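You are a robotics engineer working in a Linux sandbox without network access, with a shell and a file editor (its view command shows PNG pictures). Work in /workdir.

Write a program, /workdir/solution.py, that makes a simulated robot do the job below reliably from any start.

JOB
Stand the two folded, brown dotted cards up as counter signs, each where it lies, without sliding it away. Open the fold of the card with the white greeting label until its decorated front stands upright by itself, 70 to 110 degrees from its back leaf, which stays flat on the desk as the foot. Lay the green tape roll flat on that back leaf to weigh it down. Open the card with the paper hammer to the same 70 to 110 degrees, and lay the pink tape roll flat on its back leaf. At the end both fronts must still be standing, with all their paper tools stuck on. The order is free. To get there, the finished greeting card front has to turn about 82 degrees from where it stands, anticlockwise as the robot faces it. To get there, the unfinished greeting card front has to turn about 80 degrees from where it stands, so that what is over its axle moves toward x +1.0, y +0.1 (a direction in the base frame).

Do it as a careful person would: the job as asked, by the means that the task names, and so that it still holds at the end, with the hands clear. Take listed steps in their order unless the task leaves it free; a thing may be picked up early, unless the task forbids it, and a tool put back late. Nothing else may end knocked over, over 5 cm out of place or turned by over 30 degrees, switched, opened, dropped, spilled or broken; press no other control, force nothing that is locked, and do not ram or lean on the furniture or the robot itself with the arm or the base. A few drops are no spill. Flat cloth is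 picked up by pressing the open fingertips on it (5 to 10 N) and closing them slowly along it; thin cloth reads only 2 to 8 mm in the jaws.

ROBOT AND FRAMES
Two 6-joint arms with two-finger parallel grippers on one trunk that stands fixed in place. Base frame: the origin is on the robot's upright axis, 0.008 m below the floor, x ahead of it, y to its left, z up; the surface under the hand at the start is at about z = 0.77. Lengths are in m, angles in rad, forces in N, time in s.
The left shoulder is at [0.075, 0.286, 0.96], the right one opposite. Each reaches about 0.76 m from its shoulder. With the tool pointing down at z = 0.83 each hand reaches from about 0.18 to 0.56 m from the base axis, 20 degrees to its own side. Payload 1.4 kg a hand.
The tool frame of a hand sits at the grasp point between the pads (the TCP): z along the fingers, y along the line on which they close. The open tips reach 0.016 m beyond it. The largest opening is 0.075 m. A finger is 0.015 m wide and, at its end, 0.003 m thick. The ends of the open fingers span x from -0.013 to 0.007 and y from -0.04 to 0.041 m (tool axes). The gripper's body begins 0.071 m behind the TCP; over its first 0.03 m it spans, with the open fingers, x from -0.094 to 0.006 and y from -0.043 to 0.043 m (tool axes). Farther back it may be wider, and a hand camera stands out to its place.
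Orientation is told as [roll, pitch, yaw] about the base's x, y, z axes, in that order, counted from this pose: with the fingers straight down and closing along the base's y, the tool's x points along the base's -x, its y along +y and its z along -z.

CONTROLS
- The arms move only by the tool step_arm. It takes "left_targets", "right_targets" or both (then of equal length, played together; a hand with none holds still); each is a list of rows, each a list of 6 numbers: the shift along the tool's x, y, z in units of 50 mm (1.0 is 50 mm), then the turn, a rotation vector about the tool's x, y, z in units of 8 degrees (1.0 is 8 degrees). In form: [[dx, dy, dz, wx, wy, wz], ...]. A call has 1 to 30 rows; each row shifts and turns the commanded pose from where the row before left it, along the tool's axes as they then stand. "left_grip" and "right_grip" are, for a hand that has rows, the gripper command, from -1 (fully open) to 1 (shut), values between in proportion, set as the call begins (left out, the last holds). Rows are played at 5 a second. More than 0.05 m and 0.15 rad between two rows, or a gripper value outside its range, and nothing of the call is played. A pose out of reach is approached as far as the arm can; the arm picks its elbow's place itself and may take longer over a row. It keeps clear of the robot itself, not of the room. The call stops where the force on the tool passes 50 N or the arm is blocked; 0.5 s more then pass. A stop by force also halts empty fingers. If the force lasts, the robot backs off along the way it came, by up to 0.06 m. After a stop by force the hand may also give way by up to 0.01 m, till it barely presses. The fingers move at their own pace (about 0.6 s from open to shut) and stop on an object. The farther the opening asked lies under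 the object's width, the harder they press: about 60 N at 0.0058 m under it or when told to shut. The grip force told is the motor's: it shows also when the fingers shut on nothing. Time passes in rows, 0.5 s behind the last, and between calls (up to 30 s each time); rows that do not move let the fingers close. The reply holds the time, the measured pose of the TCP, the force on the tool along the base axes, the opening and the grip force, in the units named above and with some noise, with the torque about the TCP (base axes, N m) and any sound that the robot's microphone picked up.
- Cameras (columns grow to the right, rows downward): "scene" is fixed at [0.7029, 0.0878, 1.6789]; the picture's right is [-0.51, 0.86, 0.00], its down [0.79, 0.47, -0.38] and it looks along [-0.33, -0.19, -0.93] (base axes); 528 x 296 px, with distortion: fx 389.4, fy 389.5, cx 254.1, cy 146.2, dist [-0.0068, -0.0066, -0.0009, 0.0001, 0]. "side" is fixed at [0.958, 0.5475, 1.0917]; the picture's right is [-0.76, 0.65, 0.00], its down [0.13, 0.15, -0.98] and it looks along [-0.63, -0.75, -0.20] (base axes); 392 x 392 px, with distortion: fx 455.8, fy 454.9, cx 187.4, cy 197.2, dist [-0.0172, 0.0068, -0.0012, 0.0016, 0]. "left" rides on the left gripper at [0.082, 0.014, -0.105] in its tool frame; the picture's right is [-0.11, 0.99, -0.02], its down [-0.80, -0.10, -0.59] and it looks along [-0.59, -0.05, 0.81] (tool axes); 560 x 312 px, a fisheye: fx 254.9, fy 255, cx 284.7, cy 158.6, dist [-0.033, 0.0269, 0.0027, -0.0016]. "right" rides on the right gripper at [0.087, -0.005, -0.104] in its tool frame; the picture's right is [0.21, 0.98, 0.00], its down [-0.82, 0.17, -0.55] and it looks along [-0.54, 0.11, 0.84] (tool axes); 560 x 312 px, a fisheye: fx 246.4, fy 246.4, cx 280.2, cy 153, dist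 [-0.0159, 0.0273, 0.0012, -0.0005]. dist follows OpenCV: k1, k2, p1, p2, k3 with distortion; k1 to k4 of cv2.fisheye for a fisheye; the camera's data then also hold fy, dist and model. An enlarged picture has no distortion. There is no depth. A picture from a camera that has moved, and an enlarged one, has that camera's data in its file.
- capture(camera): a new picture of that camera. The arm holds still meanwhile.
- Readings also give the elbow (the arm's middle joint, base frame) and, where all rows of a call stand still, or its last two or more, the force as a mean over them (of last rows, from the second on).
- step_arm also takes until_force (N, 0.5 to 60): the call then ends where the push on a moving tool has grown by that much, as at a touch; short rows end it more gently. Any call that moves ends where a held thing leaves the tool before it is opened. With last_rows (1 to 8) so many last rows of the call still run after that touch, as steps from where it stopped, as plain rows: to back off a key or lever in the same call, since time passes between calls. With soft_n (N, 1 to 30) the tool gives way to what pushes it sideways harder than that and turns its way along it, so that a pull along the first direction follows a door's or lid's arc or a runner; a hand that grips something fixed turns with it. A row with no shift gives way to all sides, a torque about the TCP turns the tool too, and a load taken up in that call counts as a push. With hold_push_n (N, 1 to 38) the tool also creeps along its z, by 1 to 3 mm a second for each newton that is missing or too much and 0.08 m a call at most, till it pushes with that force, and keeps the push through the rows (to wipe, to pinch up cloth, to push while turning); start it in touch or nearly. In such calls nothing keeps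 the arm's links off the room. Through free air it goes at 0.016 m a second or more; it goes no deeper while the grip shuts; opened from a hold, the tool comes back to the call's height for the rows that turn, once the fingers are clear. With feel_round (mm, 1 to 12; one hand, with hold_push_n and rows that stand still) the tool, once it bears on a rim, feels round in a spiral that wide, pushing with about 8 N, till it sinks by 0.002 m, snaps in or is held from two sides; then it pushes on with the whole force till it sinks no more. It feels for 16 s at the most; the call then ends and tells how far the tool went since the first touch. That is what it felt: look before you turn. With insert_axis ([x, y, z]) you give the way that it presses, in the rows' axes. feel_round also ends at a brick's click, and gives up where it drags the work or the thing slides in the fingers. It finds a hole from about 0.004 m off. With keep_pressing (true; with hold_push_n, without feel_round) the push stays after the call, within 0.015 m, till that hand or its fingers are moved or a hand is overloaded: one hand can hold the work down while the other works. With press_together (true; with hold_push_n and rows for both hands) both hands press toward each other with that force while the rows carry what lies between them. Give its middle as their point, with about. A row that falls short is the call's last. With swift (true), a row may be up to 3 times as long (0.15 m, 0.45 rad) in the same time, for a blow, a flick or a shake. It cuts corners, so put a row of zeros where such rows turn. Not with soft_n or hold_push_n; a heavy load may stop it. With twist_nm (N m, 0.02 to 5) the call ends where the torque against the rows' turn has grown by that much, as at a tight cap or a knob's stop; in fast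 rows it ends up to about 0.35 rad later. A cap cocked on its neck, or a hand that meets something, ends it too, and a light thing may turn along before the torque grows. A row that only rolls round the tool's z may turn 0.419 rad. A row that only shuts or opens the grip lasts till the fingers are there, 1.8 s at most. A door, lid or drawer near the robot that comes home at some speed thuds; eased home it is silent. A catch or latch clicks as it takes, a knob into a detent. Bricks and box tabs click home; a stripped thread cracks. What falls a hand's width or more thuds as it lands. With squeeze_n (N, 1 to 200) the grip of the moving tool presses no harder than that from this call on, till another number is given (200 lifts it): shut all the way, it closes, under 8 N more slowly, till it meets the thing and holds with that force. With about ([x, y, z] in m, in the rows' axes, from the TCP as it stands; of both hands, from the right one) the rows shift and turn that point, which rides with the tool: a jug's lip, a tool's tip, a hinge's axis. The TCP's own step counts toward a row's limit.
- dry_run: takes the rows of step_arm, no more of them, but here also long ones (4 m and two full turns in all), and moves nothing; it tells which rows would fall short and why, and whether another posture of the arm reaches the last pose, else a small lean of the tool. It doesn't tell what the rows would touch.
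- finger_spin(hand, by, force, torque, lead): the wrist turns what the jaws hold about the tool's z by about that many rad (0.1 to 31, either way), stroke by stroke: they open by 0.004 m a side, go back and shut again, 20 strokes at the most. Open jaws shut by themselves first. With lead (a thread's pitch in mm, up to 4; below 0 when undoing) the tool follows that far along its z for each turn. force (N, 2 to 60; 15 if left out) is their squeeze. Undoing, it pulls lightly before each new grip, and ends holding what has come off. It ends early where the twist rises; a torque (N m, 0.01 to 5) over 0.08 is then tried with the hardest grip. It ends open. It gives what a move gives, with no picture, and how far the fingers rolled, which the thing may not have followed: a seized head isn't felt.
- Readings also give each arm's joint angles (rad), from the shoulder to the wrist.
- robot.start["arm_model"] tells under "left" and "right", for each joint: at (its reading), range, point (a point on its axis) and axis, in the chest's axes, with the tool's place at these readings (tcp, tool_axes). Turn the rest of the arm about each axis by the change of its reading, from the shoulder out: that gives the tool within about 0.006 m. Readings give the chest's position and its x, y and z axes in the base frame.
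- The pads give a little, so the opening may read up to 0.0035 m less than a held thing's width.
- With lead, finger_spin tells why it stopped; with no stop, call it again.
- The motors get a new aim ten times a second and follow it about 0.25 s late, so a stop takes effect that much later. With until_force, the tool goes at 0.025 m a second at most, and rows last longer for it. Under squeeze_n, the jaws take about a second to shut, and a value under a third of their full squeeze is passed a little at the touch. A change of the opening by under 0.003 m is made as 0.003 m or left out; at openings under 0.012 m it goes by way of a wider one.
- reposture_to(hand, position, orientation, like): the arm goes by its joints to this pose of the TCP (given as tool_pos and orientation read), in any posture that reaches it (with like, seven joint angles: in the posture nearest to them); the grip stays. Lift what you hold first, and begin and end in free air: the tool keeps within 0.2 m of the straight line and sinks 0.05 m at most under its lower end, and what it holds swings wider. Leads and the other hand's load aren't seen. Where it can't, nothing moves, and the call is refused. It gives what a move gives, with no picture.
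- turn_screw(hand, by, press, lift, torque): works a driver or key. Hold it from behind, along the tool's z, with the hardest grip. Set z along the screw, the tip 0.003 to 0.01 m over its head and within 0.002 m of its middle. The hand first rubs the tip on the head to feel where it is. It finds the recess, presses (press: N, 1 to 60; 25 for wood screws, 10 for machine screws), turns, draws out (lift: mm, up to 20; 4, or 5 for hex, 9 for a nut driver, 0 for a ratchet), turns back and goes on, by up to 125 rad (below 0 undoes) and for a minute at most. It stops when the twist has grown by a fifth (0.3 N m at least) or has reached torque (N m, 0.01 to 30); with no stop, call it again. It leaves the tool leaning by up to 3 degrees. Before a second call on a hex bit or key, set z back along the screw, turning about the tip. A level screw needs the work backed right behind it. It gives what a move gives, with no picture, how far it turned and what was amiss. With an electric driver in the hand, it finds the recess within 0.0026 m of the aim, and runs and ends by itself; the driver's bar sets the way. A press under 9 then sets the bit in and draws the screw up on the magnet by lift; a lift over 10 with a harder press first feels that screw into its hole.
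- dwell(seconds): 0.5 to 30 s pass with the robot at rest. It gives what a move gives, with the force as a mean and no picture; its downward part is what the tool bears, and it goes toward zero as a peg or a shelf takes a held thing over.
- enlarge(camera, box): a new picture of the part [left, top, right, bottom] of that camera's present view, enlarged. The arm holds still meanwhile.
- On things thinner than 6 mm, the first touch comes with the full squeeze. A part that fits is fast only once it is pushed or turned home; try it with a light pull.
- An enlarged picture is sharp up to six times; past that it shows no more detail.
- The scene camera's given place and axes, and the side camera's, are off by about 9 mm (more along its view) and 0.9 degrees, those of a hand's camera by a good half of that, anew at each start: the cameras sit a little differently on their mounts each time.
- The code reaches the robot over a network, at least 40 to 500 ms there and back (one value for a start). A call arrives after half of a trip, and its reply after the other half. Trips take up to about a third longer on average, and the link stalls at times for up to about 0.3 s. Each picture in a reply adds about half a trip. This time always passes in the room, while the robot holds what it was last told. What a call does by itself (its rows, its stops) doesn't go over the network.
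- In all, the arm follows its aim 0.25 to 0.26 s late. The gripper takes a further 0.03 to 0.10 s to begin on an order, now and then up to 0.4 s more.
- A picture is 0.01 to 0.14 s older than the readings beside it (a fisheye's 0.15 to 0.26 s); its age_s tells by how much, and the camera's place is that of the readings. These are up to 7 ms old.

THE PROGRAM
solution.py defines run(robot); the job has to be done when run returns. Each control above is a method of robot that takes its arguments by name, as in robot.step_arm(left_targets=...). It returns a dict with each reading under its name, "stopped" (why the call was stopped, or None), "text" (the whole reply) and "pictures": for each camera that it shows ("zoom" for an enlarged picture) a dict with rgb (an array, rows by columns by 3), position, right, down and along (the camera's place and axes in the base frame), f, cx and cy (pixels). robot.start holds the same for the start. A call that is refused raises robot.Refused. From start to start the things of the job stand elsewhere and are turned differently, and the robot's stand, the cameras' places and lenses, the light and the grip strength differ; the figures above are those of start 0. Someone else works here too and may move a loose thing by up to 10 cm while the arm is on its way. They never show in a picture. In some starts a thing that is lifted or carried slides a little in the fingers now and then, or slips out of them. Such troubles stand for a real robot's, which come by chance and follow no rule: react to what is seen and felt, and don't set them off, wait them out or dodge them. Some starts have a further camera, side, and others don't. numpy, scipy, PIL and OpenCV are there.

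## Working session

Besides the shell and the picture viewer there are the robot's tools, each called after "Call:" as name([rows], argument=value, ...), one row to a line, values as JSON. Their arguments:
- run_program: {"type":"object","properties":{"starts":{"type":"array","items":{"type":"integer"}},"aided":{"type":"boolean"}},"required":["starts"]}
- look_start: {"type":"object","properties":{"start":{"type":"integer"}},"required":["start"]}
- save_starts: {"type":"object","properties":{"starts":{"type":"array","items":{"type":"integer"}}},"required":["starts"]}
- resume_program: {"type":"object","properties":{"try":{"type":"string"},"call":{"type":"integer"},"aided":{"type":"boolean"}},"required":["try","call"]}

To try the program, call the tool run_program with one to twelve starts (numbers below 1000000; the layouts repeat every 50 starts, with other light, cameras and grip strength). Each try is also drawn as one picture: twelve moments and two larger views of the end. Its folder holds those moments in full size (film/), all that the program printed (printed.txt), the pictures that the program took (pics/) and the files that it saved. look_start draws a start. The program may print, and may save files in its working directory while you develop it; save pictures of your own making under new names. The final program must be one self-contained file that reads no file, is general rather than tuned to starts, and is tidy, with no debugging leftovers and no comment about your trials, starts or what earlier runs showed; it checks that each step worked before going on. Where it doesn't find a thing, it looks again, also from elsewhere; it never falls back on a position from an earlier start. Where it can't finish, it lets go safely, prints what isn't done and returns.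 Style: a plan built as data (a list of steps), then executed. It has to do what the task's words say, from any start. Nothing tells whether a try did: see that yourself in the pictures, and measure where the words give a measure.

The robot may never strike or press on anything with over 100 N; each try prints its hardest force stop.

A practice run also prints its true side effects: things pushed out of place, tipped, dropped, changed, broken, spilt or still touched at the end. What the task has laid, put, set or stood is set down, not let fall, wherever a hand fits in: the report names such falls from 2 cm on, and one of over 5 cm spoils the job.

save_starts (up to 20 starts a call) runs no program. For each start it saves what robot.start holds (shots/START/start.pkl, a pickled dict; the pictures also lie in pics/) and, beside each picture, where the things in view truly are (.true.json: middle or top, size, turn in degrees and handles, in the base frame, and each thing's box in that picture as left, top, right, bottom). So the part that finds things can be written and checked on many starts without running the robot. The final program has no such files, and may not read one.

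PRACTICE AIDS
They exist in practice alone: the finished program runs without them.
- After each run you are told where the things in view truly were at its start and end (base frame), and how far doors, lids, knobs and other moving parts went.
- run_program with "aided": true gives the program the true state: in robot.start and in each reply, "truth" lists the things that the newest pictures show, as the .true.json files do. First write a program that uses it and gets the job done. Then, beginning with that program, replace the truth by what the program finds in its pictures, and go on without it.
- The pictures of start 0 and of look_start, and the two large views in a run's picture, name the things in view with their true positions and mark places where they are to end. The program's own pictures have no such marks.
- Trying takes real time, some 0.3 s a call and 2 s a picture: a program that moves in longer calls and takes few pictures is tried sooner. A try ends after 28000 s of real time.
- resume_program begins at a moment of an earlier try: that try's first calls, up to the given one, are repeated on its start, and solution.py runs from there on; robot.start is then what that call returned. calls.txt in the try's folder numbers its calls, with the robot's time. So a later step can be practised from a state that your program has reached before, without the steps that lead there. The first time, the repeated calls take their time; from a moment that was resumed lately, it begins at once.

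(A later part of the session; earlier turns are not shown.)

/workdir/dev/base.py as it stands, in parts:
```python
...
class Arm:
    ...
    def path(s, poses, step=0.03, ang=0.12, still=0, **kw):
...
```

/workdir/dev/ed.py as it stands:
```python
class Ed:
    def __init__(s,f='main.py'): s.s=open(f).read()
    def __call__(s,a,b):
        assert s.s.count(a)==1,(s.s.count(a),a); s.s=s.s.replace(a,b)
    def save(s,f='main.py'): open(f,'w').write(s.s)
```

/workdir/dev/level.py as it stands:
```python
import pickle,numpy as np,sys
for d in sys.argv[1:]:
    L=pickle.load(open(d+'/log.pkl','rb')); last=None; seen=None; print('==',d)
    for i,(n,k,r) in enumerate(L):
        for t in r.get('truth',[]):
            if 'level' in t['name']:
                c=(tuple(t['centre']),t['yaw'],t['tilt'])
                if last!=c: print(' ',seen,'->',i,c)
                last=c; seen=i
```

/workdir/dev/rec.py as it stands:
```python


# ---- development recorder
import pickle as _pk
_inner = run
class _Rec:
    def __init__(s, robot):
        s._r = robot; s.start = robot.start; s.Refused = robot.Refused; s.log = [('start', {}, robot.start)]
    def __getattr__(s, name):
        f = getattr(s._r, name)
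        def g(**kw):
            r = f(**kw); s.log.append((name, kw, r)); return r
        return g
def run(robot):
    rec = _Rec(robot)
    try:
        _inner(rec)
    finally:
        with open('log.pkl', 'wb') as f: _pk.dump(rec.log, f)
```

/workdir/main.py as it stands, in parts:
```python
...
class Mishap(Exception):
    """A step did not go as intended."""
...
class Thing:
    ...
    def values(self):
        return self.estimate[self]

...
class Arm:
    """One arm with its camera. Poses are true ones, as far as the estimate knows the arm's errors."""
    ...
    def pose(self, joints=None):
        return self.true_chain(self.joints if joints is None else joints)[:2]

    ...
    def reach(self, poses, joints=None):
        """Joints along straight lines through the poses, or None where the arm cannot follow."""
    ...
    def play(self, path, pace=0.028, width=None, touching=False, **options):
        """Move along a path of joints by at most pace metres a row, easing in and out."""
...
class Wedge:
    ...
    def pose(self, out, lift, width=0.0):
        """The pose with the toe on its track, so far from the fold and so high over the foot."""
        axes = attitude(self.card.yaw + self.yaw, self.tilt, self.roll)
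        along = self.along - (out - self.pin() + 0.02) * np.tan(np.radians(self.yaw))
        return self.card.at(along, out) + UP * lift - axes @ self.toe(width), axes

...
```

```bash
cd /workdir && grep -n "see" runs/016_start66/dbg.txt | head -20 | cut -c1-200; cat dev/build.sh; cat dev/dbg.py; cat dev/sum.sh
```

```text
2:  #3 see label card True ['0.46/78/1', '0.46/79/1', '0.96/90/10'] xy [609.8 143.8] yaw 79.7 open 3.6 size [151.4 103.5] | true [601. 141. 755.] yaw 82.0 open 7.8 desk 786.2
4:  #5 see hammer card True ['1.00/94/12'] xy [ 691.2 -118.3] yaw 1.9 open 9.9 size [146.7 104.8] | true [ 689. -110.  755.] yaw 4.0 open 10.0 desk 765.7
7:  #7 see label card True ['0.62/71/16', '0.79/84/15'] xy [610.2 138.2] yaw 84.0 open -3.4 size [155.6 103.3] | true [601. 141. 755.] yaw 82.0 open 7.8 desk 771.2
8:  #9 see hammer card True ['0.99/87/11'] xy [ 691.9 -113.6] yaw 5.9 open 9.6 size [145.1 105. ] | true [ 689. -110.  755.] yaw 4.0 open 10.0 desk 765.0
9:  #11 see label card True ['0.79/90/56', '0.94/90/4'] xy [600.5 148.8] yaw 86.0 open 3.8 size [155.9 103.1] | true [601. 141. 755.] yaw 82.0 open 7.8 desk 765.5
10:  #13 see hammer card True ['0.97/100/24'] xy [ 689.1 -119.5] yaw 4.2 open 9.6 size [147.9 107.2] | true [ 689. -110.  755.] yaw 4.0 open 10.0 desk 764.8
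11:  #15 see label card True ['0.76/98/2'] xy [600.9 137.1] yaw 83.4 open 4.0 size [154.7 101.9] | true [601. 141. 755.] yaw 82.0 open 7.8 desk 765.6
12:  #17 see hammer card True ['0.96/96/7'] xy [ 690.6 -120.8] yaw 3.9 open 9.7 size [148.3 107.5] | true [ 689. -110.  755.] yaw 4.0 open 10.0 desk 763.1
14:  #19 see green roll True ['1.00/36/0'] [441.  -21.7  22.1  15.1] | true [437. -19. 762.] tilt 0 desk 762.4
15:  #21 see pink roll True ['1.00/36/0'] [287.  -93.3  21.9  15. ] | true [282. -93. 762.] tilt 0 desk 762.3
16:  #23 see hammer card True ['1.00/92/8'] xy [ 694.1 -118.6] yaw 3.8 open 9.6 size [147.3 106.5] | true [ 689. -110.  755.] yaw 4.0 open 10.0 desk 761.3
20:  #27 see hammer card True ['0.99/74/6'] xy [ 692.1 -117.6] yaw 4.5 open 9.7 size [147.8 106.8] | true [ 689. -110.  755.] yaw 4.0 open 10.0 desk 759.8
22:  #29 see hammer card True ['0.96/73/1'] xy [ 691.6 -117.7] yaw 4.7 open 9.8 size [147.8 106.8] | true [ 689. -110.  755.] yaw 4.0 open 10.0 desk 759.8
24:  #31 see hammer card True ['0.96/69/0'] xy [ 691.5 -117.8] yaw 4.8 open 9.8 size [147.8 106.8] | true [ 689. -110.  755.] yaw 4.0 open 10.0 desk 759.8
31:  #39 see hammer card True ['1.00/99/3'] xy [ 694.5 -119.7] yaw 4.7 open 57.4 size [147.5 106.5] | true [ 691. -109.  755.] yaw 4.0 open 58.2 desk 759.5
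35:  #42 see hammer card True ['1.00/86/3'] xy [ 694.8 -118.2] yaw 4.8 open 57.4 size [147.9 106.7] | true [ 691. -109.  755.] yaw 4.0 open 58.2 desk 759.0
42:  #50 see hammer card True ['1.00/94/2'] xy [ 687.8 -116.9] yaw 4.9 open 91.8 size [147.7 106.5] | true [ 692. -109.  755.] yaw 4.0 open 93.7 desk 759.2
43:  #52 see label card True ['0.60/72/27', '0.71/77/3', '0.64/72/28', '0.81/72/6'] xy [592.1 136.3] yaw 84.0 open 1.3 size [154.9 102.2] | true [601. 141. 755.] yaw 82.0 open 7.8 desk 760.0
47:  #56 see label card True ['0.85/54/19'] xy [594.3 136.7] yaw 83.6 open 5.0 size [155.1 103. ] | true [601. 141. 755.] yaw 82.0 open 7.8 desk 760.2
49:  #58 see label card True ['0.92/50/3'] xy [594.6 136.7] yaw 83.2 open 5.3 size [155.3 103.1] | true [601. 141. 755.] yaw 82.0 open 7.8 desk 760.5
cd /workdir; cat main.py dev/dbg.py dev/rec.py > solution.py; python3 -c "import ast;ast.parse(open('solution.py').read())"


# ---- development probes
import sys as _sys, time as _time
_LOG = open('dbg.txt', 'w')
np.set_printoptions(precision=1, suppress=True, linewidth=200)
def _p(*a): print(*a, file=_LOG, flush=True)
_S = {'truth': {}, 'n': 0, 'clock': 0}
_NAMES = {'label card': 'finished greeting card', 'hammer card': 'unfinished greeting card', 'green roll': 'green paper tape roll', 'pink roll': 'pink paper tape roll'}
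_m0 = Job.measure
def _measure(self, picture, thing, near=None):
    _S['fits'] = []
    ok = _m0(self, picture, thing, near)
    name = [k for k, v in self.things.items() if v is thing][0]; v = thing.values
    T = {t['name']: t for t in self.robot.log[-1][2].get('truth', [])}; s = ''
    if isinstance(thing, Card):
        s = 'xy %s yaw %.1f open %.1f size %s' % (v[:2] * 1000, thing.yaw, thing.opening, v[4:] * 1000); t = T.get(_NAMES[name] + ' front')
        if t: s += ' | true %s yaw %.1f open %s' % (np.array(t['pivot']) * 1000, bearing(np.cross(t['axis'], UP)), t['now'])
    else:
        s = str(v * 1000); t = T.get(_NAMES[name])
        if t: s += ' | true %s tilt %s' % (np.array(t['centre']) * 1000, t['tilt'])
    n = len(self.robot.log) - 1
    _p('  #%d see' % n, name, ok, _S.get('best'), len(_S['fits']), s, 'desk %.1f' % (self.desk * 1000))
    im = np.clip(picture.rgb[:, :, ::-1], 0, 255).astype(np.uint8).copy()
    px = picture.project(thing.points(v, self.desk, thing.outline(v, self.desk, picture.pose[0])[0][0]))
    for a in px[picture.shows(px)]: cv2.circle(im, tuple(int(k) for k in a.round()), 1, (0, 255, 0) if ok else (255, 0, 255), -1)
    _S.setdefault('ims', {})[n] = cv2.imencode('.jpg', im)[1]
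    return ok
Job.measure = _measure
_f0 = Job.fit
def _fit(self, *a):
    got = {}
    def prof(frame, event, arg):
        if event == 'return' and frame.f_code is _f0.__code__: got.update(frame.f_locals)
    def tr(frame, event, arg):
        if frame.f_code is _f0.__code__:
            frame.f_trace_lines = False
            return lambda f, e, a: prof(f, e, a)
    _sys.settrace(tr)
    try: ok = _f0(self, *a)
    finally: _sys.settrace(None)
    _S.setdefault('fits', []).append('%.2f/%d/%.0f' % (got['matched'], got['shown'].sum(), got['surprise']) if 'matched' in got else 'x%d' % got['shown'].sum())
    if ok.mean is not None: _S[ok.mean.tobytes()] = _S['fits'][-1] + 'M' * (a[3] is a[1].MOVED and a[1].known)
    return ok
Job.fit = _fit
_a0 = Job.adopt
def _adopt(self, picture, fit):
    _S['best'] = fit.mean is not None and _S[fit.mean.tobytes()]; return _a0(self, picture, fit)
Job.adopt = _adopt
def _wrap(name):
    f = getattr(Job, name)
    def g(self, *a, **k):
        _p('#%d' % (len(self.robot.log) - 1), name, 'cpu %.0f' % _time.process_time()); return f(self, *a, **k)
    setattr(Job, name, g)
for _n in ('survey', 'stand', 'weigh', 'pick', 'set_down', 'bring_closer', 'back_off', 'calibrate', 'park'): _wrap(_n)
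_c0 = Job.choose
def _choose(self, arm, options, poses_for, body, ignore=(), room=0.016):
    r = _c0(self, arm, options, poses_for, body, ignore, room); who = _sys._getframe(1).f_code.co_qualname
    if 'view' not in who:
        s = ''
        if r is not None:
            path = arm.reach(poses_for(*r)); s = 'gap %.1f leeway %.2f elbow %.2f' % (1000 * self.clearance(arm, path, body, ignore), arm.leeway(path), path[:, 2].min())
        _p('  choose', who.split('.')[1], arm.side, r and [(x.along, x.yaw, x.tilt, x.roll, 'pin %.1f' % (1000 * x.pin())) if isinstance(x, Wedge) else round(float(x), 3) for x in r], s)
    return r
Job.choose = _choose
_l0 = Arm.line
def _line(self, poses, pace, **k):
    try: _l0(self, poses, pace, **k)
    finally:
        p, R = self.pose(); r = self.robot.log[-1][2]
        low = min((p + R @ [x, y * (self.width / 2 + .003), TIP])[2] for x in (-.006, .006) for y in (-1, 1)) - self.estimate['desk'][0]
        T = {t['name']: t for t in r.get('truth', [])}
        s = ' '.join('%s %s/%s' % (np.array(T[n + ' front']['pivot'][:2]) * 1000, T[n + ' front']['now'], T.get(n, {}).get('tilt')) for n in list(_NAMES.values())[:2] if n + ' front' in T and np.linalg.norm(T[n + ' front']['centre'] - p) < .13)
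        _p('    #%d line err' % (len(self.robot.log) - 1), (p - poses[-1][0]) * 1000, 'tip h %.1f w %.1f' % (low * 1000, self.width * 1000), 'Fz', r.get(self.side + '_force', [0] * 3)[2], s)
Arm.line = _line
_t0 = Arm.fit_fingertips
def _tips(self, picture):
    a = self.estimate[self.keys[0]][:3] * 1000; _t0(self, picture)
    _p('  tips', self.calibrated, a, '->', self.estimate[self.keys[0]][:3] * 1000, 'off', np.degrees(self.estimate[self.keys[1]][:6]))
Arm.fit_fingertips = _tips
_k0 = Card.label_contrast
def _contrast(self, picture):
    c = _k0(self, picture); _p('  contrast %.2f yaw %.0f' % (c, self.yaw)); return c
Card.label_contrast = _contrast
_e0 = Mishap.__init__
Mishap.__init__ = lambda s, *a: (_p('!!', *a), _e0(s, *a))[1]
_r0 = run
def run(robot):
    try: _r0(robot)
    finally:
        import pickle
        with open('ims.pkl', 'wb') as f: pickle.dump(_S.get('ims', {}), f)
# compact summary of aided runs
for d in "$@"; do echo "== $d $(grep -h contrast $d/dbg.txt | tr -d '\n') $(python3 dev/drift.py $d | grep total | tr -d '\n')"; python3 dev/drift.py $d | grep -E "T[0-9]"; python3 dev/level.py $d | grep -vE "None|=="; grep -hE "False|[0-9]M |True 0\.7|!!|^#[1-9][0-9]* survey" $d/dbg.txt | cut -c1-190; done
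```

```bash
cd /workdir && python3 - <<'E'
import sys; sys.path.insert(0,'dev')
from ed import Ed
r=Ed()
r("openings = {card: [card.opening] for card in self.cards}","openings = {card: [] for card in self.cards}")
r("openings.values())) >= 8:","openings.values())) >= 6:")
r("return max(map(np.ptp, openings.values())) < 2.5","return all(seen and np.ptp(seen) < 3 for seen in openings.values())")
r.save()
E
cp main.py dev/main_v6.py; sh dev/build.sh
```

```text
(no output)
```

Call:
run_program(starts=[66,61,53,54,60,68,69,56], aided=true)

```text
start 66: the program ran to its end; ended at 266 s after 129 calls; force stops 0; side effects: none; picture: runs/017_start66/film.png
truly, at the start (base frame, m): finished greeting card front middle [0.594, 0.089, 0.763], turned to 7.8 degrees (shut 0.0, open 120.0); green paper tape roll middle [0.437, -0.019, 0.762], turned 23.0 degrees; finished greeting card middle [0.594, 0.089, 0.755], turned -8.0 degrees; unfinished greeting card front middle [0.638, -0.113, 0.765], turned to 10.0 degrees (shut 0.0, open 120.0); pink paper tape roll middle [0.282, -0.093, 0.762], turned 147.0 degrees; unfinished greeting card middle [0.637, -0.113, 0.755], turned -86.0 degrees; paper spirit level middle [0.542, -0.097, 0.755], turned -84.0 degrees; white tag scrap middle [0.502, 0.417, 0.755], turned -78.0 degrees; circle punch lever middle [0.569, 0.522, 0.799], turned to -0.0 degrees (shut 0.0, open 18.0); grey paper spanner middle [0.614, -0.07, 0.77], turned -86.0 degrees; red paper screwdriver middle [0.627, -0.113, 0.768], turned -86.0 degrees; long-nosed paper pliers middle [0.541, 0.095, 0.764], turned -8.0 degrees; blue paper pliers middle [0.626, -0.162, 0.769], turned -86.0 degrees; circle punch middle [0.57, 0.522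, 0.773], turned -94.0 degrees; paper clamp middle [0.584, 0.076, 0.766], turned -8.0 degrees; paper hammer middle [0.634, -0.068, 0.765], turned -86.0 degrees
truly, at the end (base frame, m): 
truly, parts that move: finished greeting card front turns from 0 (shut) to 120 (open) degrees: 7.8 at the start, 7.8 to 89.4 on the way, 89.4 at the end; unfinished greeting card front turns from 0 (shut) to 120 (open) degrees: 10 at the start, 10 to 93.9 on the way, 93.8 at the end; circle punch lever turns from 0 (shut) to 18 (open) degrees: -0 at the start, -0 to -0 on the way, -0 at the end; tag hole punch lever turns from 0 (shut) to 18 (open) degrees: -0 at the start, -0 to -0 on the way, -0 at the end

start 61: the program ran to its end; ended at 271 s after 147 calls; force stops 0; side effects: none; picture: runs/017_start61/film.png
truly, at the start (base frame, m): finished greeting card front middle [0.499, 0.167, 0.778], turned to 7.8 degrees (shut 0.0, open 120.0); green paper tape roll middle [0.259, 0.212, 0.778], turned 170.0 degrees; finished greeting card middle [0.499, 0.167, 0.77], turned -1.0 degrees; unfinished greeting card front middle [0.569, -0.028, 0.78], turned to 10.0 degrees (shut 0.0, open 120.0); pink paper tape roll middle [0.201, -0.036, 0.778], turned 25.0 degrees; unfinished greeting card middle [0.568, -0.028, 0.77], turned -78.0 degrees; white tag scrap middle [0.339, 0.483, 0.77], turned -31.0 degrees; circle punch lever middle [0.418, 0.593, 0.814], turned to -0.0 degrees (shut 0.0, open 18.0); paper spirit level middle [0.472, -0.024, 0.77], turned -77.0 degrees; circle punch middle [0.419, 0.593, 0.788], turned -87.0 degrees; tag hole punch lever middle [0.413, 0.683, 0.814], turned to -0.0 degrees (shut 0.0, open 18.0); red paper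 screwdriver middle [0.559, -0.029, 0.783], turned -78.0 degrees; grey paper spanner middle [0.54, 0.012, 0.785], turned -78.0 degrees; blue paper pliers middle [0.564, -0.078, 0.784], turned -78.0 degrees; tag hole punch middle [0.414, 0.683, 0.788], turned -87.0 degrees; paper hammer middle [0.56, 0.016, 0.781], turned -78.0 degrees
truly, at the end (base frame, m): finished greeting card front middle [0.5, 0.216, 0.823], turned to 88.7 degrees (shut 0.0, open 120.0); green paper tape roll middle [0.5, 0.158, 0.778], turned 157.0 degrees; finished greeting card middle [0.499, 0.164, 0.77], turned -1.0 degrees; unfinished greeting card front middle [0.622, -0.016, 0.823], turned to 92.2 degrees (shut 0.0, open 120.0); pink paper tape roll middle [0.567, -0.028, 0.778], turned 34.0 degrees; unfinished greeting card middle [0.569, -0.027, 0.77], turned -79.0 degrees; white tag scrap middle [0.339, 0.483, 0.77], turned -31.0 degrees; circle punch lever middle [0.418, 0.593, 0.814], turned to -0.0 degrees (shut 0.0, open 18.0); narrow white card scrap middle [0.416, -0.424, 0.77], turned -84.0 degrees; circle punch middle [0.419, 0.593, 0.788], turned -87.0 degrees; tag hole punch lever middle [0.413, 0.683, 0.814], turned to -0.0 degrees (shut 0.0, open 18.0); tag hole punch middle [0.414, 0.683, 0.788], turned -87.0 degrees; copper ink pad lid middle [0.496, -0.54, 0.785], turned to -0.0 degrees (shut 0.0, open 178.0); copper ink pad middle [0.497, -0.54, 0.777], turned -87.0 degrees; happy birthday stamp block middle [0.482, -0.367, 0.784], turned -60.0 degrees; wide white card scrap middle [0.439, -0.663, 0.77], turned -91.0 degrees
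truly, parts that move: finished greeting card front turns from 0 (shut) to 120 (open) degrees: 7.8 at the start, 7.6 to 89.8 on the way, 88.7 at the end; unfinished greeting card front turns from 0 (shut) to 120 (open) degrees: 10 at the start, 10 to 92.4 on the way, 92.2 at the end; circle punch lever turns from 0 (shut) to 18 (open) degrees: -0 at the start, -0 to -0 on the way, -0 at the end; tag hole punch lever turns from 0 (shut) to 18 (open) degrees: -0 at the start, -0 to -0 on the way, -0 at the end; press crank turns from 0 (shut) to 360 (open) degrees: 0 at the start, 0 to 0 on the way, 0 at the end; copper ink pad lid turns from 0 (shut) to 178 (open) degrees: -0 at the start, -0 to -0 on the way, -0 at the end

start 53: the program ran to its end; ended at 242 s after 128 calls; force stops 0; side effects: none; picture: runs/017_start53/film.png
truly, at the start (base frame, m): finished greeting card front middle [0.501, 0.123, 0.768], turned to 7.8 degrees (shut 0.0, open 120.0); green paper tape roll middle [0.266, -0.007, 0.768], turned 120.0 degrees; finished greeting card middle [0.501, 0.122, 0.761], turned -1.0 degrees; unfinished greeting card front middle [0.571, -0.072, 0.771], turned to 10.0 degrees (shut 0.0, open 120.0); pink paper tape roll middle [0.347, 0.024, 0.768], turned 82.0 degrees; unfinished greeting card middle [0.57, -0.072, 0.761], turned -78.0 degrees; long-nosed paper pliers middle [0.448, 0.122, 0.77], turned -1.0 degrees; paper spirit level middle [0.474, -0.068, 0.761], turned -77.0 degrees; paper clamp middle [0.493, 0.109, 0.772], turned -1.0 degrees; glued greeting label middle [0.495, 0.138, 0.767], turned 17.0 degrees; glued yellow paper screwdriver middle [0.536, 0.135, 0.768], turned -1.0 degrees; red paper screwdriver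 middle [0.561, -0.073, 0.774], turned -78.0 degrees; grey paper spanner middle [0.542, -0.032, 0.775], turned -78.0 degrees; red paper pliers middle [0.553, 0.109, 0.771], turned -1.0 degrees; blue paper pliers middle [0.566, -0.122, 0.774], turned -78.0 degrees; paper hammer middle [0.562, -0.028, 0.771], turned -78.0 degrees
truly, at the end (base frame, m): finished greeting card front middle [0.497, 0.179, 0.813], turned to 89.5 degrees (shut 0.0, open 120.0); green paper tape roll middle [0.498, 0.129, 0.768], turned 150.0 degrees; finished greeting card middle [0.498, 0.127, 0.761], turned 1.0 degrees; unfinished greeting card front middle [0.624, -0.061, 0.814], turned to 90.8 degrees (shut 0.0, open 120.0); pink paper tape roll middle [0.57, -0.072, 0.769], turned 46.0 degrees; unfinished greeting card middle [0.572, -0.071, 0.761], turned -79.0 degrees; circle punch lever middle [0.42, 0.548, 0.805], turned to -0.0 degrees (shut 0.0, open 18.0); white tag scrap middle [0.35, 0.44, 0.761], turned -53.0 degrees; tag hole punch lever middle [0.414, 0.638, 0.805], turned to -0.0 degrees (shut 0.0, open 18.0); narrow white card scrap middle [0.418, -0.468, 0.761], turned -84.0 degrees; circle punch middle [0.42, 0.549, 0.778], turned -87.0 degrees; tag hole punch middle [0.415, 0.638, 0.778], turned -87.0 degrees; happy birthday stamp block middle [0.483, -0.455, 0.775], turned -93.0 degrees; happy birthday cling stamp middle [0.483, -0.455, 0.763], turned -93.0 degrees; copper ink pad lid middle [0.499, -0.584, 0.776], turned to -0.0 degrees (shut 0.0, open 178.0); copper ink pad middle [0.5, -0.584, 0.767], turned -87.0 degrees
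truly, parts that move: finished greeting card front turns from 0 (shut) to 120 (open) degrees: 7.8 at the start, 7.7 to 89.8 on the way, 89.5 at the end; unfinished greeting card front turns from 0 (shut) to 120 (open) degrees: 10 at the start, 9.9 to 91.7 on the way, 90.8 at the end; circle punch lever turns from 0 (shut) to 18 (open) degrees: -0 at the start, -0 to -0 on the way, -0 at the end; tag hole punch lever turns from 0 (shut) to 18 (open) degrees: -0 at the start, -0 to -0 on the way, -0 at the end; press crank turns from 0 (shut) to 360 (open) degrees: 0 at the start, 0 to 0 on the way, 0 at the end; copper ink pad lid turns from 0 (shut) to 178 (open) degrees: -0 at the start, -0 to -0 on the way, -0 at the end

start 54: the program ran to its end; ended at 304 s after 129 calls; force stops 0; side effects: none; picture: runs/017_start54/film.png
truly, at the start (base frame, m): finished greeting card front middle [0.659, -0.075, 0.768], turned to 7.8 degrees (shut 0.0, open 120.0); green paper tape roll middle [0.443, 0.159, 0.768], turned 13.0 degrees; finished greeting card middle [0.659, -0.075, 0.76], turned -45.0 degrees; unfinished greeting card front middle [0.573, -0.264, 0.77], turned to 10.0 degrees (shut 0.0, open 120.0); pink paper tape roll middle [0.364, -0.089, 0.768], turned 50.0 degrees; unfinished greeting card middle [0.573, -0.263, 0.76], turned -123.0 degrees; paper spirit level middle [0.507, -0.193, 0.76], turned -121.0 degrees; red paper screwdriver middle [0.565, -0.257, 0.773], turned -123.0 degrees; blue paper pliers middle [0.535, -0.296, 0.774], turned -123.0 degrees; grey paper spanner middle [0.58, -0.214, 0.775], turned -123.0 degrees; paper hammer middle [0.598, -0.225, 0.771], turned -123.0 degrees; bone folder middle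 [0.468, -0.427, 0.763], turned -178.0 degrees; small dotted offcut middle [0.383, -0.469, 0.76], turned -98.0 degrees; teal paper pliers middle [0.532, -0.414, 0.764], turned -131.0 degrees; happy birthday stamp block middle [0.243, -0.476, 0.774], turned -137.0 degrees; narrow white card scrap middle [0.187, -0.44, 0.76], turned -128.0 degrees
truly, at the end (base frame, m): finished greeting card front middle [0.698, -0.037, 0.813], turned to 93.3 degrees (shut 0.0, open 120.0); green paper tape roll middle [0.659, -0.082, 0.768], turned -8.0 degrees; finished greeting card middle [0.659, -0.076, 0.76], turned -45.0 degrees; unfinished greeting card front middle [0.616, -0.3, 0.813], turned to 89.7 degrees (shut 0.0, open 120.0); pink paper tape roll middle [0.571, -0.272, 0.768], turned -17.0 degrees; unfinished greeting card middle [0.572, -0.272, 0.76], turned -123.0 degrees; happy birthday stamp block middle [0.243, -0.476, 0.774], turned -137.0 degrees; happy birthday cling stamp middle [0.243, -0.476, 0.763], turned -137.0 degrees; copper ink pad lid middle [0.164, -0.58, 0.775], turned to -0.0 degrees (shut 0.0, open 178.0); copper ink pad middle [0.165, -0.58, 0.767], turned -131.0 degrees; narrow white card scrap middle [0.187, -0.44, 0.76], turned -128.0 degrees; glue stick cap middle [0.109, -0.69, 0.835], turned -131.0 degrees; lower brown offcut middle [0.363, -0.522, 0.772], turned -86.0 degrees; double-sided tape roll middle [0.352, -0.548, 0.766], turned -156.0 degrees; upper brown offcut middle [0.379, -0.552, 0.773], turned -59.0 degrees; glue stick middle [0.109, -0.69, 0.8], turned -131.0 degrees
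truly, parts that move: finished greeting card front turns from 0 (shut) to 120 (open) degrees: 7.8 at the start, 7.6 to 93.7 on the way, 93.3 at the end; unfinished greeting card front turns from 0 (shut) to 120 (open) degrees: 10 at the start, 10 to 90.3 on the way, 89.7 at the end; copper ink pad lid turns from 0 (shut) to 178 (open) degrees: -0 at the start, -0 to -0 on the way, -0 at the end

start 60: the program ran to its end; ended at 266 s after 129 calls; force stops 0; side effects: none; picture: runs/017_start60/film.png
truly, at the start (base frame, m): finished greeting card front middle [0.57, 0.091, 0.777], turned to 7.8 degrees (shut 0.0, open 120.0); green paper tape roll middle [0.284, 0.144, 0.776], turned -6.0 degrees; finished greeting card middle [0.57, 0.091, 0.769], turned -8.0 degrees; unfinished greeting card front middle [0.615, -0.111, 0.779], turned to 10.0 degrees (shut 0.0, open 120.0); pink paper tape roll middle [0.225, -0.054, 0.776], turned 90.0 degrees; unfinished greeting card middle [0.614, -0.111, 0.769], turned -85.0 degrees; paper spirit level middle [0.519, -0.095, 0.769], turned -84.0 degrees; long-nosed paper pliers middle [0.517, 0.097, 0.778], turned -8.0 degrees; red paper screwdriver middle [0.605, -0.111, 0.782], turned -85.0 degrees; grey paper spanner middle [0.591, -0.067, 0.784], turned -85.0 degrees; paper clamp middle [0.56, 0.078, 0.78], turned -8.0 degrees; blue paper pliers middle [0.604, -0.16, 0.783], turned -85.0 degrees; glued greeting label middle [0.566, 0.107, 0.775], turned 10.0 degrees; paper hammer middle [0.611, -0.066, 0.779], turned -85.0 degrees; glued yellow paper screwdriver middle [0.606, 0.099, 0.776], turned -8.0 degrees; red paper pliers middle [0.619, 0.071, 0.78], turned -8.0 degrees
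truly, at the end (base frame, m): 
truly, parts that move: finished greeting card front turns from 0 (shut) to 120 (open) degrees: 7.8 at the start, 7.8 to 89.9 on the way, 89.6 at the end; unfinished greeting card front turns from 0 (shut) to 120 (open) degrees: 10 at the start, 10 to 89.3 on the way, 89 at the end; tag hole punch lever turns from 0 (shut) to 18 (open) degrees: -0 at the start, -0 to -0 on the way, -0 at the end; circle punch lever turns from 0 (shut) to 18 (open) degrees: -0 at the start, -0 to -0 on the way, -0 at the end

start 68: the program ran to its end; ended at 248 s after 129 calls; force stops 0; side effects: none; picture: runs/017_start68/film.png
truly, at the start (base frame, m): finished greeting card front middle [0.548, 0.097, 0.764], turned to 7.8 degrees (shut 0.0, open 120.0); green paper tape roll middle [0.318, -0.043, 0.763], turned 73.0 degrees; finished greeting card middle [0.548, 0.097, 0.756], turned -2.0 degrees; unfinished greeting card front middle [0.614, -0.099, 0.766], turned to 10.0 degrees (shut 0.0, open 120.0); pink paper tape roll middle [0.408, -0.104, 0.763], turned 57.0 degrees; unfinished greeting card middle [0.613, -0.099, 0.756], turned -80.0 degrees; paper spirit level middle [0.517, -0.093, 0.756], turned -78.0 degrees; long-nosed paper pliers middle [0.496, 0.097, 0.765], turned -2.0 degrees; paper clamp middle [0.54, 0.083, 0.767], turned -2.0 degrees; glued greeting label middle [0.543, 0.113, 0.762], turned 15.0 degrees; grey paper spanner middle [0.585, -0.058, 0.771], turned -80.0 degrees; red paper screwdriver middle [0.603, -0.1, 0.769], turned -80.0 degrees; blue paper pliers middle [0.607, -0.149, 0.77], turned -80.0 degrees; glued yellow paper screwdriver middle [0.584, 0.108, 0.763], turned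 -2.0 degrees; paper hammer middle [0.605, -0.055, 0.767], turned -80.0 degrees; red paper pliers middle [0.6, 0.082, 0.767], turned -2.0 degrees
truly, at the end (base frame, m): finished greeting card front middle [0.55, 0.152, 0.809], turned to 91.8 degrees (shut 0.0, open 120.0); green paper tape roll middle [0.552, 0.093, 0.764], turned 86.0 degrees; finished greeting card middle [0.549, 0.098, 0.756], turned -2.0 degrees; unfinished greeting card front middle [0.668, -0.089, 0.809], turned to 92.1 degrees (shut 0.0, open 120.0); pink paper tape roll middle [0.612, -0.1, 0.764], turned 39.0 degrees; unfinished greeting card middle [0.614, -0.098, 0.756], turned -80.0 degrees; white tag scrap middle [0.385, 0.44, 0.756], turned -25.0 degrees; circle punch lever middle [0.478, 0.525, 0.8], turned to -0.0 degrees (shut 0.0, open 18.0); narrow white card scrap middle [0.451, -0.492, 0.756], turned -85.0 degrees; tag hole punch lever middle [0.475, 0.615, 0.8], turned to -0.0 degrees (shut 0.0, open 18.0); circle punch middle [0.479, 0.525, 0.774], turned -88.0 degrees; tag hole punch middle [0.476, 0.615, 0.774], turned -88.0 degrees; happy birthday stamp block middle [0.521, -0.454, 0.77], turned -69.0 degrees; copper ink pad lid middle [0.496, -0.645, 0.771], turned to -0.0 degrees (shut 0.0, open 178.0); happy birthday cling stamp middle [0.521, -0.454, 0.758], turned -69.0 degrees; copper ink pad middle [0.496, -0.645, 0.763], turned -51.0 degrees
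truly, parts that move: finished greeting card front turns from 0 (shut) to 120 (open) degrees: 7.8 at the start, 7.8 to 92.1 on the way, 91.8 at the end; unfinished greeting card front turns from 0 (shut) to 120 (open) degrees: 10 at the start, 10 to 92.3 on the way, 92.1 at the end; circle punch lever turns from 0 (shut) to 18 (open) degrees: -0 at the start, -0 to -0 on the way, -0 at the end; tag hole punch lever turns from 0 (shut) to 18 (open) degrees: -0 at the start, -0 to -0 on the way, -0 at the end; copper ink pad lid turns from 0 (shut) to 178 (open) degrees: -0 at the start, -0 to -0 on the way, -0 at the end

start 69: the program ran to its end; ended at 252 s after 129 calls; force stops 0; side effects: none; picture: runs/017_start69/film.png
truly, at the start (base frame, m): finished greeting card front middle [0.527, 0.082, 0.772], turned to 7.8 degrees (shut 0.0, open 120.0); green paper tape roll middle [0.228, 0.087, 0.771], turned -108.0 degrees; finished greeting card middle [0.527, 0.082, 0.764], turned -2.0 degrees; unfinished greeting card front middle [0.592, -0.115, 0.774], turned to 10.0 degrees (shut 0.0, open 120.0); pink paper tape roll middle [0.286, -0.065, 0.771], turned 37.0 degrees; unfinished greeting card middle [0.591, -0.115, 0.764], turned -80.0 degrees; long-nosed paper pliers middle [0.474, 0.082, 0.773], turned -2.0 degrees; paper spirit level middle [0.495, -0.108, 0.764], turned -78.0 degrees; glued greeting label middle [0.521, 0.098, 0.77], turned 15.0 degrees; paper clamp middle [0.518, 0.068, 0.775], turned -2.0 degrees; grey paper spanner middle [0.563, -0.074, 0.779], turned -80.0 degrees; red paper screwdriver middle [0.581, -0.115, 0.777], turned -80.0 degrees; glued yellow paper screwdriver middle [0.563, 0.093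, 0.771], turned -2.0 degrees; white tag scrap middle [0.394, 0.399, 0.764], turned -79.0 degrees; paper hammer middle [0.584, -0.07, 0.775], turned -80.0 degrees; blue paper pliers middle [0.585, -0.165, 0.778], turned -80.0 degrees
truly, at the end (base frame, m): 
truly, parts that move: finished greeting card front turns from 0 (shut) to 120 (open) degrees: 7.8 at the start, 7.8 to 90.8 on the way, 90.8 at the end; unfinished greeting card front turns from 0 (shut) to 120 (open) degrees: 10 at the start, 10 to 92.8 on the way, 92 at the end; tag hole punch lever turns from 0 (shut) to 18 (open) degrees: -0 at the start, -0 to -0 on the way, -0 at the end; circle punch lever turns from 0 (shut) to 18 (open) degrees: -0 at the start, -0 to -0 on the way, -0 at the end

start 56: the program ran to its end; ended at 291 s after 136 calls; force stops 0; side effects: none; picture: runs/017_start56/film.png
truly, at the start (base frame, m): finished greeting card front middle [0.519, 0.136, 0.76], turned to 7.8 degrees (shut 0.0, open 120.0); green paper tape roll middle [0.338, 0.191, 0.759], turned -23.0 degrees; finished greeting card middle [0.519, 0.135, 0.752], turned 2.0 degrees; unfinished greeting card front middle [0.599, -0.055, 0.762], turned to 10.0 degrees (shut 0.0, open 120.0); pink paper tape roll middle [0.357, -0.06, 0.759], turned -72.0 degrees; unfinished greeting card middle [0.598, -0.055, 0.752], turned -75.0 degrees; paper spirit level middle [0.502, -0.056, 0.752], turned -74.0 degrees; long-nosed paper pliers middle [0.466, 0.132, 0.761], turned 2.0 degrees; paper clamp middle [0.511, 0.121, 0.763], turned 2.0 degrees; glued greeting label middle [0.512, 0.151, 0.758], turned 20.0 degrees; grey paper spanner middle [0.568, -0.017, 0.767],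 turned -75.0 degrees; red paper screwdriver middle [0.589, -0.057, 0.765], turned -75.0 degrees; blue paper pliers middle [0.596, -0.105, 0.766], turned -75.0 degrees; glued yellow paper screwdriver middle [0.554, 0.15, 0.759], turned 2.0 degrees; paper hammer middle [0.587, -0.012, 0.762], turned -75.0 degrees; red paper pliers middle [0.571, 0.124, 0.763], turned 2.0 degrees
truly, at the end (base frame, m): finished greeting card front middle [0.518, 0.186, 0.805], turned to 89.9 degrees (shut 0.0, open 120.0); green paper tape roll middle [0.515, 0.125, 0.76], turned 31.0 degrees; finished greeting card middle [0.52, 0.133, 0.752], turned 2.0 degrees; unfinished greeting card front middle [0.65, -0.041, 0.805], turned to 90.5 degrees (shut 0.0, open 120.0); pink paper tape roll middle [0.597, -0.055, 0.76], turned -98.0 degrees; unfinished greeting card middle [0.599, -0.055, 0.752], turned -75.0 degrees; circle punch lever middle [0.417, 0.515, 0.796], turned to -0.0 degrees (shut 0.0, open 18.0); circle punch middle [0.418, 0.515, 0.77], turned -61.0 degrees; tag hole punch lever middle [0.406, 0.646, 0.796], turned to -0.0 degrees (shut 0.0, open 18.0); white tag scrap middle [0.422, 0.433, 0.752], turned -78.0 degrees; tag hole punch middle [0.407, 0.646, 0.77], turned -84.0 degrees; narrow white card scrap middle [0.467, -0.459, 0.752], turned -81.0 degrees; happy birthday stamp block middle [0.538, -0.422, 0.766], turned -79.0 degrees; happy birthday cling stamp middle [0.538, -0.422, 0.754], turned -79.0 degrees; green card panel middle [0.524, 0.634, 0.752], turned -79.0 degrees; copper ink pad lid middle [0.554, -0.57, 0.767], turned to -0.0 degrees (shut 0.0, open 178.0)
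truly, parts that move: finished greeting card front turns from 0 (shut) to 120 (open) degrees: 7.8 at the start, 7.8 to 91.2 on the way, 89.9 at the end; unfinished greeting card front turns from 0 (shut) to 120 (open) degrees: 10 at the start, 10 to 91.5 on the way, 90.5 at the end; circle punch lever turns from 0 (shut) to 18 (open) degrees: -0 at the start, -0 to -0 on the way, -0 at the end; tag hole punch lever turns from 0 (shut) to 18 (open) degrees: -0 at the start, -0 to -0 on the way, -0 at the end; press crank turns from 0 (shut) to 360 (open) degrees: 0 at the start, 0 to 0 on the way, 0 at the end; copper ink pad lid turns from 0 (shut) to 178 (open) degrees: -0 at the start, -0 to -0 on the way, -0 at the end
weigh label card green roll - a thing is not where it was
```

```bash
cd /workdir && sh dev/sum.sh runs/017*
```

```text
== runs/017_start53   contrast 1.56 yaw 11  contrast 2.97 yaw 89   total hammer 1 mm 0.0 deg open 90.8  total label 6 mm 1.7 deg open 89.5
== runs/017_start54   contrast 1.46 yaw -36  contrast 2.80 yaw 41   total hammer 9 mm 0.0 deg open 89.7  total label 1 mm 0.4 deg open 93.3
== runs/017_start56   contrast 1.56 yaw 12  contrast 3.15 yaw 91   total hammer 1 mm 0.0 deg open 90.5  total label 2 mm 0.0 deg open 89.9
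  #83 see green roll True 1.00/36/4M 6 [407.5 259.3  22.   14.8] | true [411. 249. 759.] tilt 0 desk 753.3
!! a thing is not where it was
== runs/017_start60   contrast 1.55 yaw 4  contrast 2.83 yaw 82   total hammer 2 mm 0.0 deg open 89.0  total label 4 mm 0.5 deg open 89.6
== runs/017_start61   contrast 1.43 yaw 9  contrast 2.78 yaw 87   total hammer 0 mm 0.0 deg open 92.2  total label 2 mm -0.5 deg open 88.7
== runs/017_start66   contrast 1.55 yaw 2  contrast 2.83 yaw 79   total hammer 5 mm 0.6 deg open 93.8  total label 1 mm 0.0 deg open 89.4
  #7 see hammer card True 1.00/94/3M 4 xy [ 707.9 -113.5] yaw 3.1 open 10.1 size [148.2 105.6] | true [ 689. -110.  755.] yaw 4.0 open 10.0 desk 761.1
== runs/017_start68   contrast 1.56 yaw 8  contrast 3.09 yaw 85   total hammer 2 mm 0.0 deg open 92.1  total label 1 mm 0.6 deg open 91.8
== runs/017_start69   contrast 1.49 yaw 9  contrast 2.92 yaw 86   total hammer 2 mm 0.0 deg open 92.0  total label 1 mm 0.0 deg open 90.8
```

View /workdir/runs/017_start66/film.png

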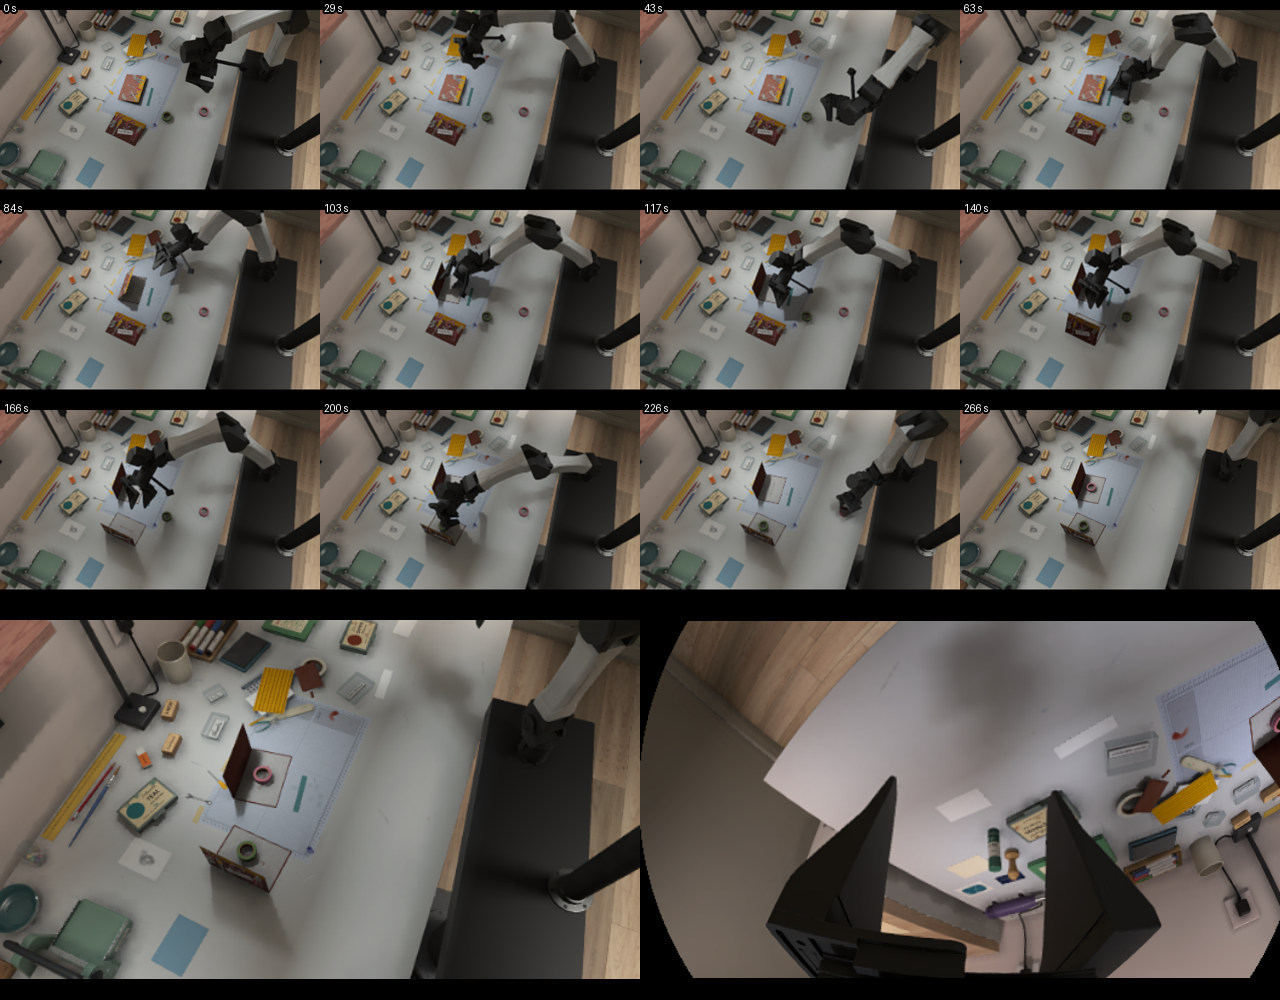

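```bash
cd /workdir && cat > dev/fault.py <<'E'


# ---- fault injection: let go of each roll once during its carry
_l1 = Arm.line
_drops = []
def _line2(self, poses, pace, **k):
    if self.load is not None and pace == 0.02:
        _drops.append(1)
        if len(_drops) in (1, 3):
            path = self.reach([self.pose(self.aim), *poses], self.aim)
            self.play(path[:len(path) * (9 if len(_drops) == 1 else 5) // 10], pace)
            self.play([self.aim], width=0.06); self.play([self.aim], width=0)
            if len(_drops) == 1: raise Mishap('injected drop')
    _l1(self, poses, pace, **k)
Arm.line = _line2
E
cat main.py dev/dbg.py dev/fault.py dev/rec.py > solution.py
```

```text
(no output)
```

Call:
run_program(starts=[50,57], aided=true)

```text
start 50: the program ran to its end; ended at 281 s after 128 calls; force stops 0; side effects: green paper tape roll was let fall 2 cm into its place; picture: runs/018_start50/film.png
truly, at the start (base frame, m): finished greeting card front middle [0.563, 0.021, 0.777], turned to 7.8 degrees (shut 0.0, open 120.0); green paper tape roll middle [0.332, 0.153, 0.777], turned -111.0 degrees; finished greeting card middle [0.562, 0.021, 0.77], turned -9.0 degrees; unfinished greeting card front middle [0.603, -0.182, 0.78], turned to 10.0 degrees (shut 0.0, open 120.0); pink paper tape roll middle [0.304, -0.215, 0.777], turned 176.0 degrees; unfinished greeting card middle [0.603, -0.182, 0.77], turned -87.0 degrees; paper spirit level middle [0.508, -0.164, 0.77], turned -85.0 degrees; red paper screwdriver middle [0.593, -0.181, 0.783], turned -87.0 degrees; grey paper spanner middle [0.58, -0.138, 0.784], turned -87.0 degrees; blue paper pliers middle [0.591, -0.231, 0.783], turned -87.0 degrees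; long-nosed paper pliers middle [0.51, 0.028, 0.779], turned -9.0 degrees; paper hammer middle [0.601, -0.137, 0.78], turned -87.0 degrees; paper clamp middle [0.552, 0.008, 0.781], turned -9.0 degrees; happy birthday stamp block middle [0.464, -0.522, 0.784], turned -114.0 degrees; glued greeting label middle [0.559, 0.037, 0.776], turned 8.0 degrees; bone folder middle [0.614, -0.376, 0.772], turned -142.0 degrees
truly, at the end (base frame, m): finished greeting card front middle [0.568, 0.076, 0.822], turned to 93.5 degrees (shut 0.0, open 120.0); green paper tape roll middle [0.523, -0.006, 0.778], turned -91.0 degrees; finished greeting card middle [0.56, 0.02, 0.77], turned -8.0 degrees; unfinished greeting card front middle [0.657, -0.178, 0.823], turned to 91.1 degrees (shut 0.0, open 120.0); pink paper tape roll middle [0.601, -0.18, 0.778], turned 132.0 degrees; unfinished greeting card middle [0.604, -0.181, 0.77], turned -87.0 degrees; narrow white card scrap middle [0.394, -0.551, 0.77], turned -92.0 degrees; happy birthday stamp block middle [0.464, -0.522, 0.784], turned -114.0 degrees; happy birthday cling stamp middle [0.464, -0.522, 0.772], turned -114.0 degrees; white tag scrap middle [0.445, 0.341, 0.77], turned -120.0 degrees; copper ink pad lid middle [0.457, -0.678, 0.785], turned to -0.0 degrees (shut 0.0, open 178.0); copper ink pad middle [0.458, -0.678, 0.776], turned -95.0 degrees; tag hole punch lever middle [0.553, 0.544, 0.814], turned to -0.0 degrees (shut 0.0, open 18.0); tag hole punch middle [0.554, 0.544, 0.787], turned -95.0 degrees; wide white card scrap middle [0.382, -0.791, 0.77], turned -99.0 degrees; circle punch lever middle [0.596, 0.439, 0.814], turned to -0.0 degrees (shut 0.0, open 18.0)
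truly, parts that move: finished greeting card front turns from 0 (shut) to 120 (open) degrees: 7.8 at the start, 7.8 to 93.7 on the way, 93.5 at the end; unfinished greeting card front turns from 0 (shut) to 120 (open) degrees: 10 at the start, 10 to 92.1 on the way, 91.1 at the end; tag hole punch lever turns from 0 (shut) to 18 (open) degrees: -0 at the start, -0 to -0 on the way, -0 at the end; circle punch lever turns from 0 (shut) to 18 (open) degrees: -0 at the start, -0 to -0 on the way, -0 at the end; copper ink pad lid turns from 0 (shut) to 178 (open) degrees: -0 at the start, -0 to -0 on the way, -0 at the end
weigh label card green roll - injected drop

start 57: the program ran to its end; ended at 767 s after 337 calls; force stops 0; side effects: none; picture: runs/018_start57/film.png
truly, at the start (base frame, m): finished greeting card front middle [0.543, 0.14, 0.76], turned to 7.8 degrees (shut 0.0, open 120.0); green paper tape roll middle [0.324, 0.176, 0.759], turned 35.0 degrees; finished greeting card middle [0.543, 0.14, 0.752], turned -2.0 degrees; unfinished greeting card front middle [0.608, -0.056, 0.762], turned to 10.0 degrees (shut 0.0, open 120.0); pink paper tape roll middle [0.349, 0.079, 0.759], turned 157.0 degrees; unfinished greeting card middle [0.607, -0.057, 0.752], turned -80.0 degrees; long-nosed paper pliers middle [0.49, 0.14, 0.761], turned -2.0 degrees; paper spirit level middle [0.511, -0.05, 0.752], turned -78.0 degrees; paper clamp middle [0.535, 0.126, 0.763], turned -2.0 degrees; glued greeting label middle [0.538, 0.156, 0.758], turned 15.0 degrees; grey paper spanner middle [0.58, -0.016, 0.766], turned -80.0 degrees; red paper screwdriver middle [0.598, -0.057, 0.765], turned -80.0 degrees; glued yellow paper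 screwdriver middle [0.579, 0.151, 0.759], turned -2.0 degrees; red paper pliers middle [0.594, 0.125, 0.763], turned -2.0 degrees; paper hammer middle [0.6, -0.012, 0.762], turned -80.0 degrees; blue paper pliers middle [0.602, -0.106, 0.766], turned -80.0 degrees
truly, at the end (base frame, m): finished greeting card front middle [0.541, 0.194, 0.804], turned to 86.0 degrees (shut 0.0, open 120.0); green paper tape roll middle [0.546, 0.141, 0.76], turned 110.0 degrees; finished greeting card middle [0.542, 0.145, 0.752], turned 1.0 degrees; unfinished greeting card front middle [0.665, -0.045, 0.805], turned to 90.6 degrees (shut 0.0, open 120.0); pink paper tape roll middle [0.609, -0.057, 0.76], turned 144.0 degrees; unfinished greeting card middle [0.612, -0.055, 0.752], turned -80.0 degrees; white tag scrap middle [0.429, 0.465, 0.752], turned -139.0 degrees; narrow white card scrap middle [0.445, -0.449, 0.752], turned -85.0 degrees; tag hole punch lever middle [0.47, 0.658, 0.796], turned to -0.0 degrees (shut 0.0, open 18.0); circle punch lever middle [0.525, 0.538, 0.796], turned to -0.0 degrees (shut 0.0, open 18.0); happy birthday stamp block middle [0.51, -0.437, 0.766], turned -94.0 degrees; tag hole punch middle [0.471, 0.658, 0.77], turned -88.0 degrees; happy birthday cling stamp middle [0.51, -0.437, 0.754], turned -94.0 degrees; copper ink pad lid middle [0.523, -0.566, 0.767], turned to -0.0 degrees (shut 0.0, open 178.0); circle punch middle [0.526, 0.538, 0.77], turned -108.0 degrees; copper ink pad middle [0.524, -0.566, 0.758], turned -88.0 degrees
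truly, parts that move: finished greeting card front turns from 0 (shut) to 120 (open) degrees: 7.8 at the start, 7.8 to 88.9 on the way, 86 at the end; unfinished greeting card front turns from 0 (shut) to 120 (open) degrees: 10 at the start, 9.9 to 90.7 on the way, 90.6 at the end; tag hole punch lever turns from 0 (shut) to 18 (open) degrees: -0 at the start, -0 to -0 on the way, -0 at the end; circle punch lever turns from 0 (shut) to 18 (open) degrees: -0 at the start, -0 to -0 on the way, -0 at the end; press crank turns from 0 (shut) to 360 (open) degrees: 0 at the start, 0 to 0 on the way, 0 at the end; copper ink pad lid turns from 0 (shut) to 178 (open) degrees: -0 at the start, -0 to -0 on the way, -0 at the end
weigh label card green roll - injected drop
weigh label card green roll - a thing is nowhere to be seen
weigh label card green roll - a thing is nowhere to be seen
weigh label card green roll - a thing is nowhere to be seen
weigh label card green roll - a thing is nowhere to be seen
weigh label card green roll - a thing is nowhere to be seen
weigh label card green roll - a thing is nowhere to be seen
```

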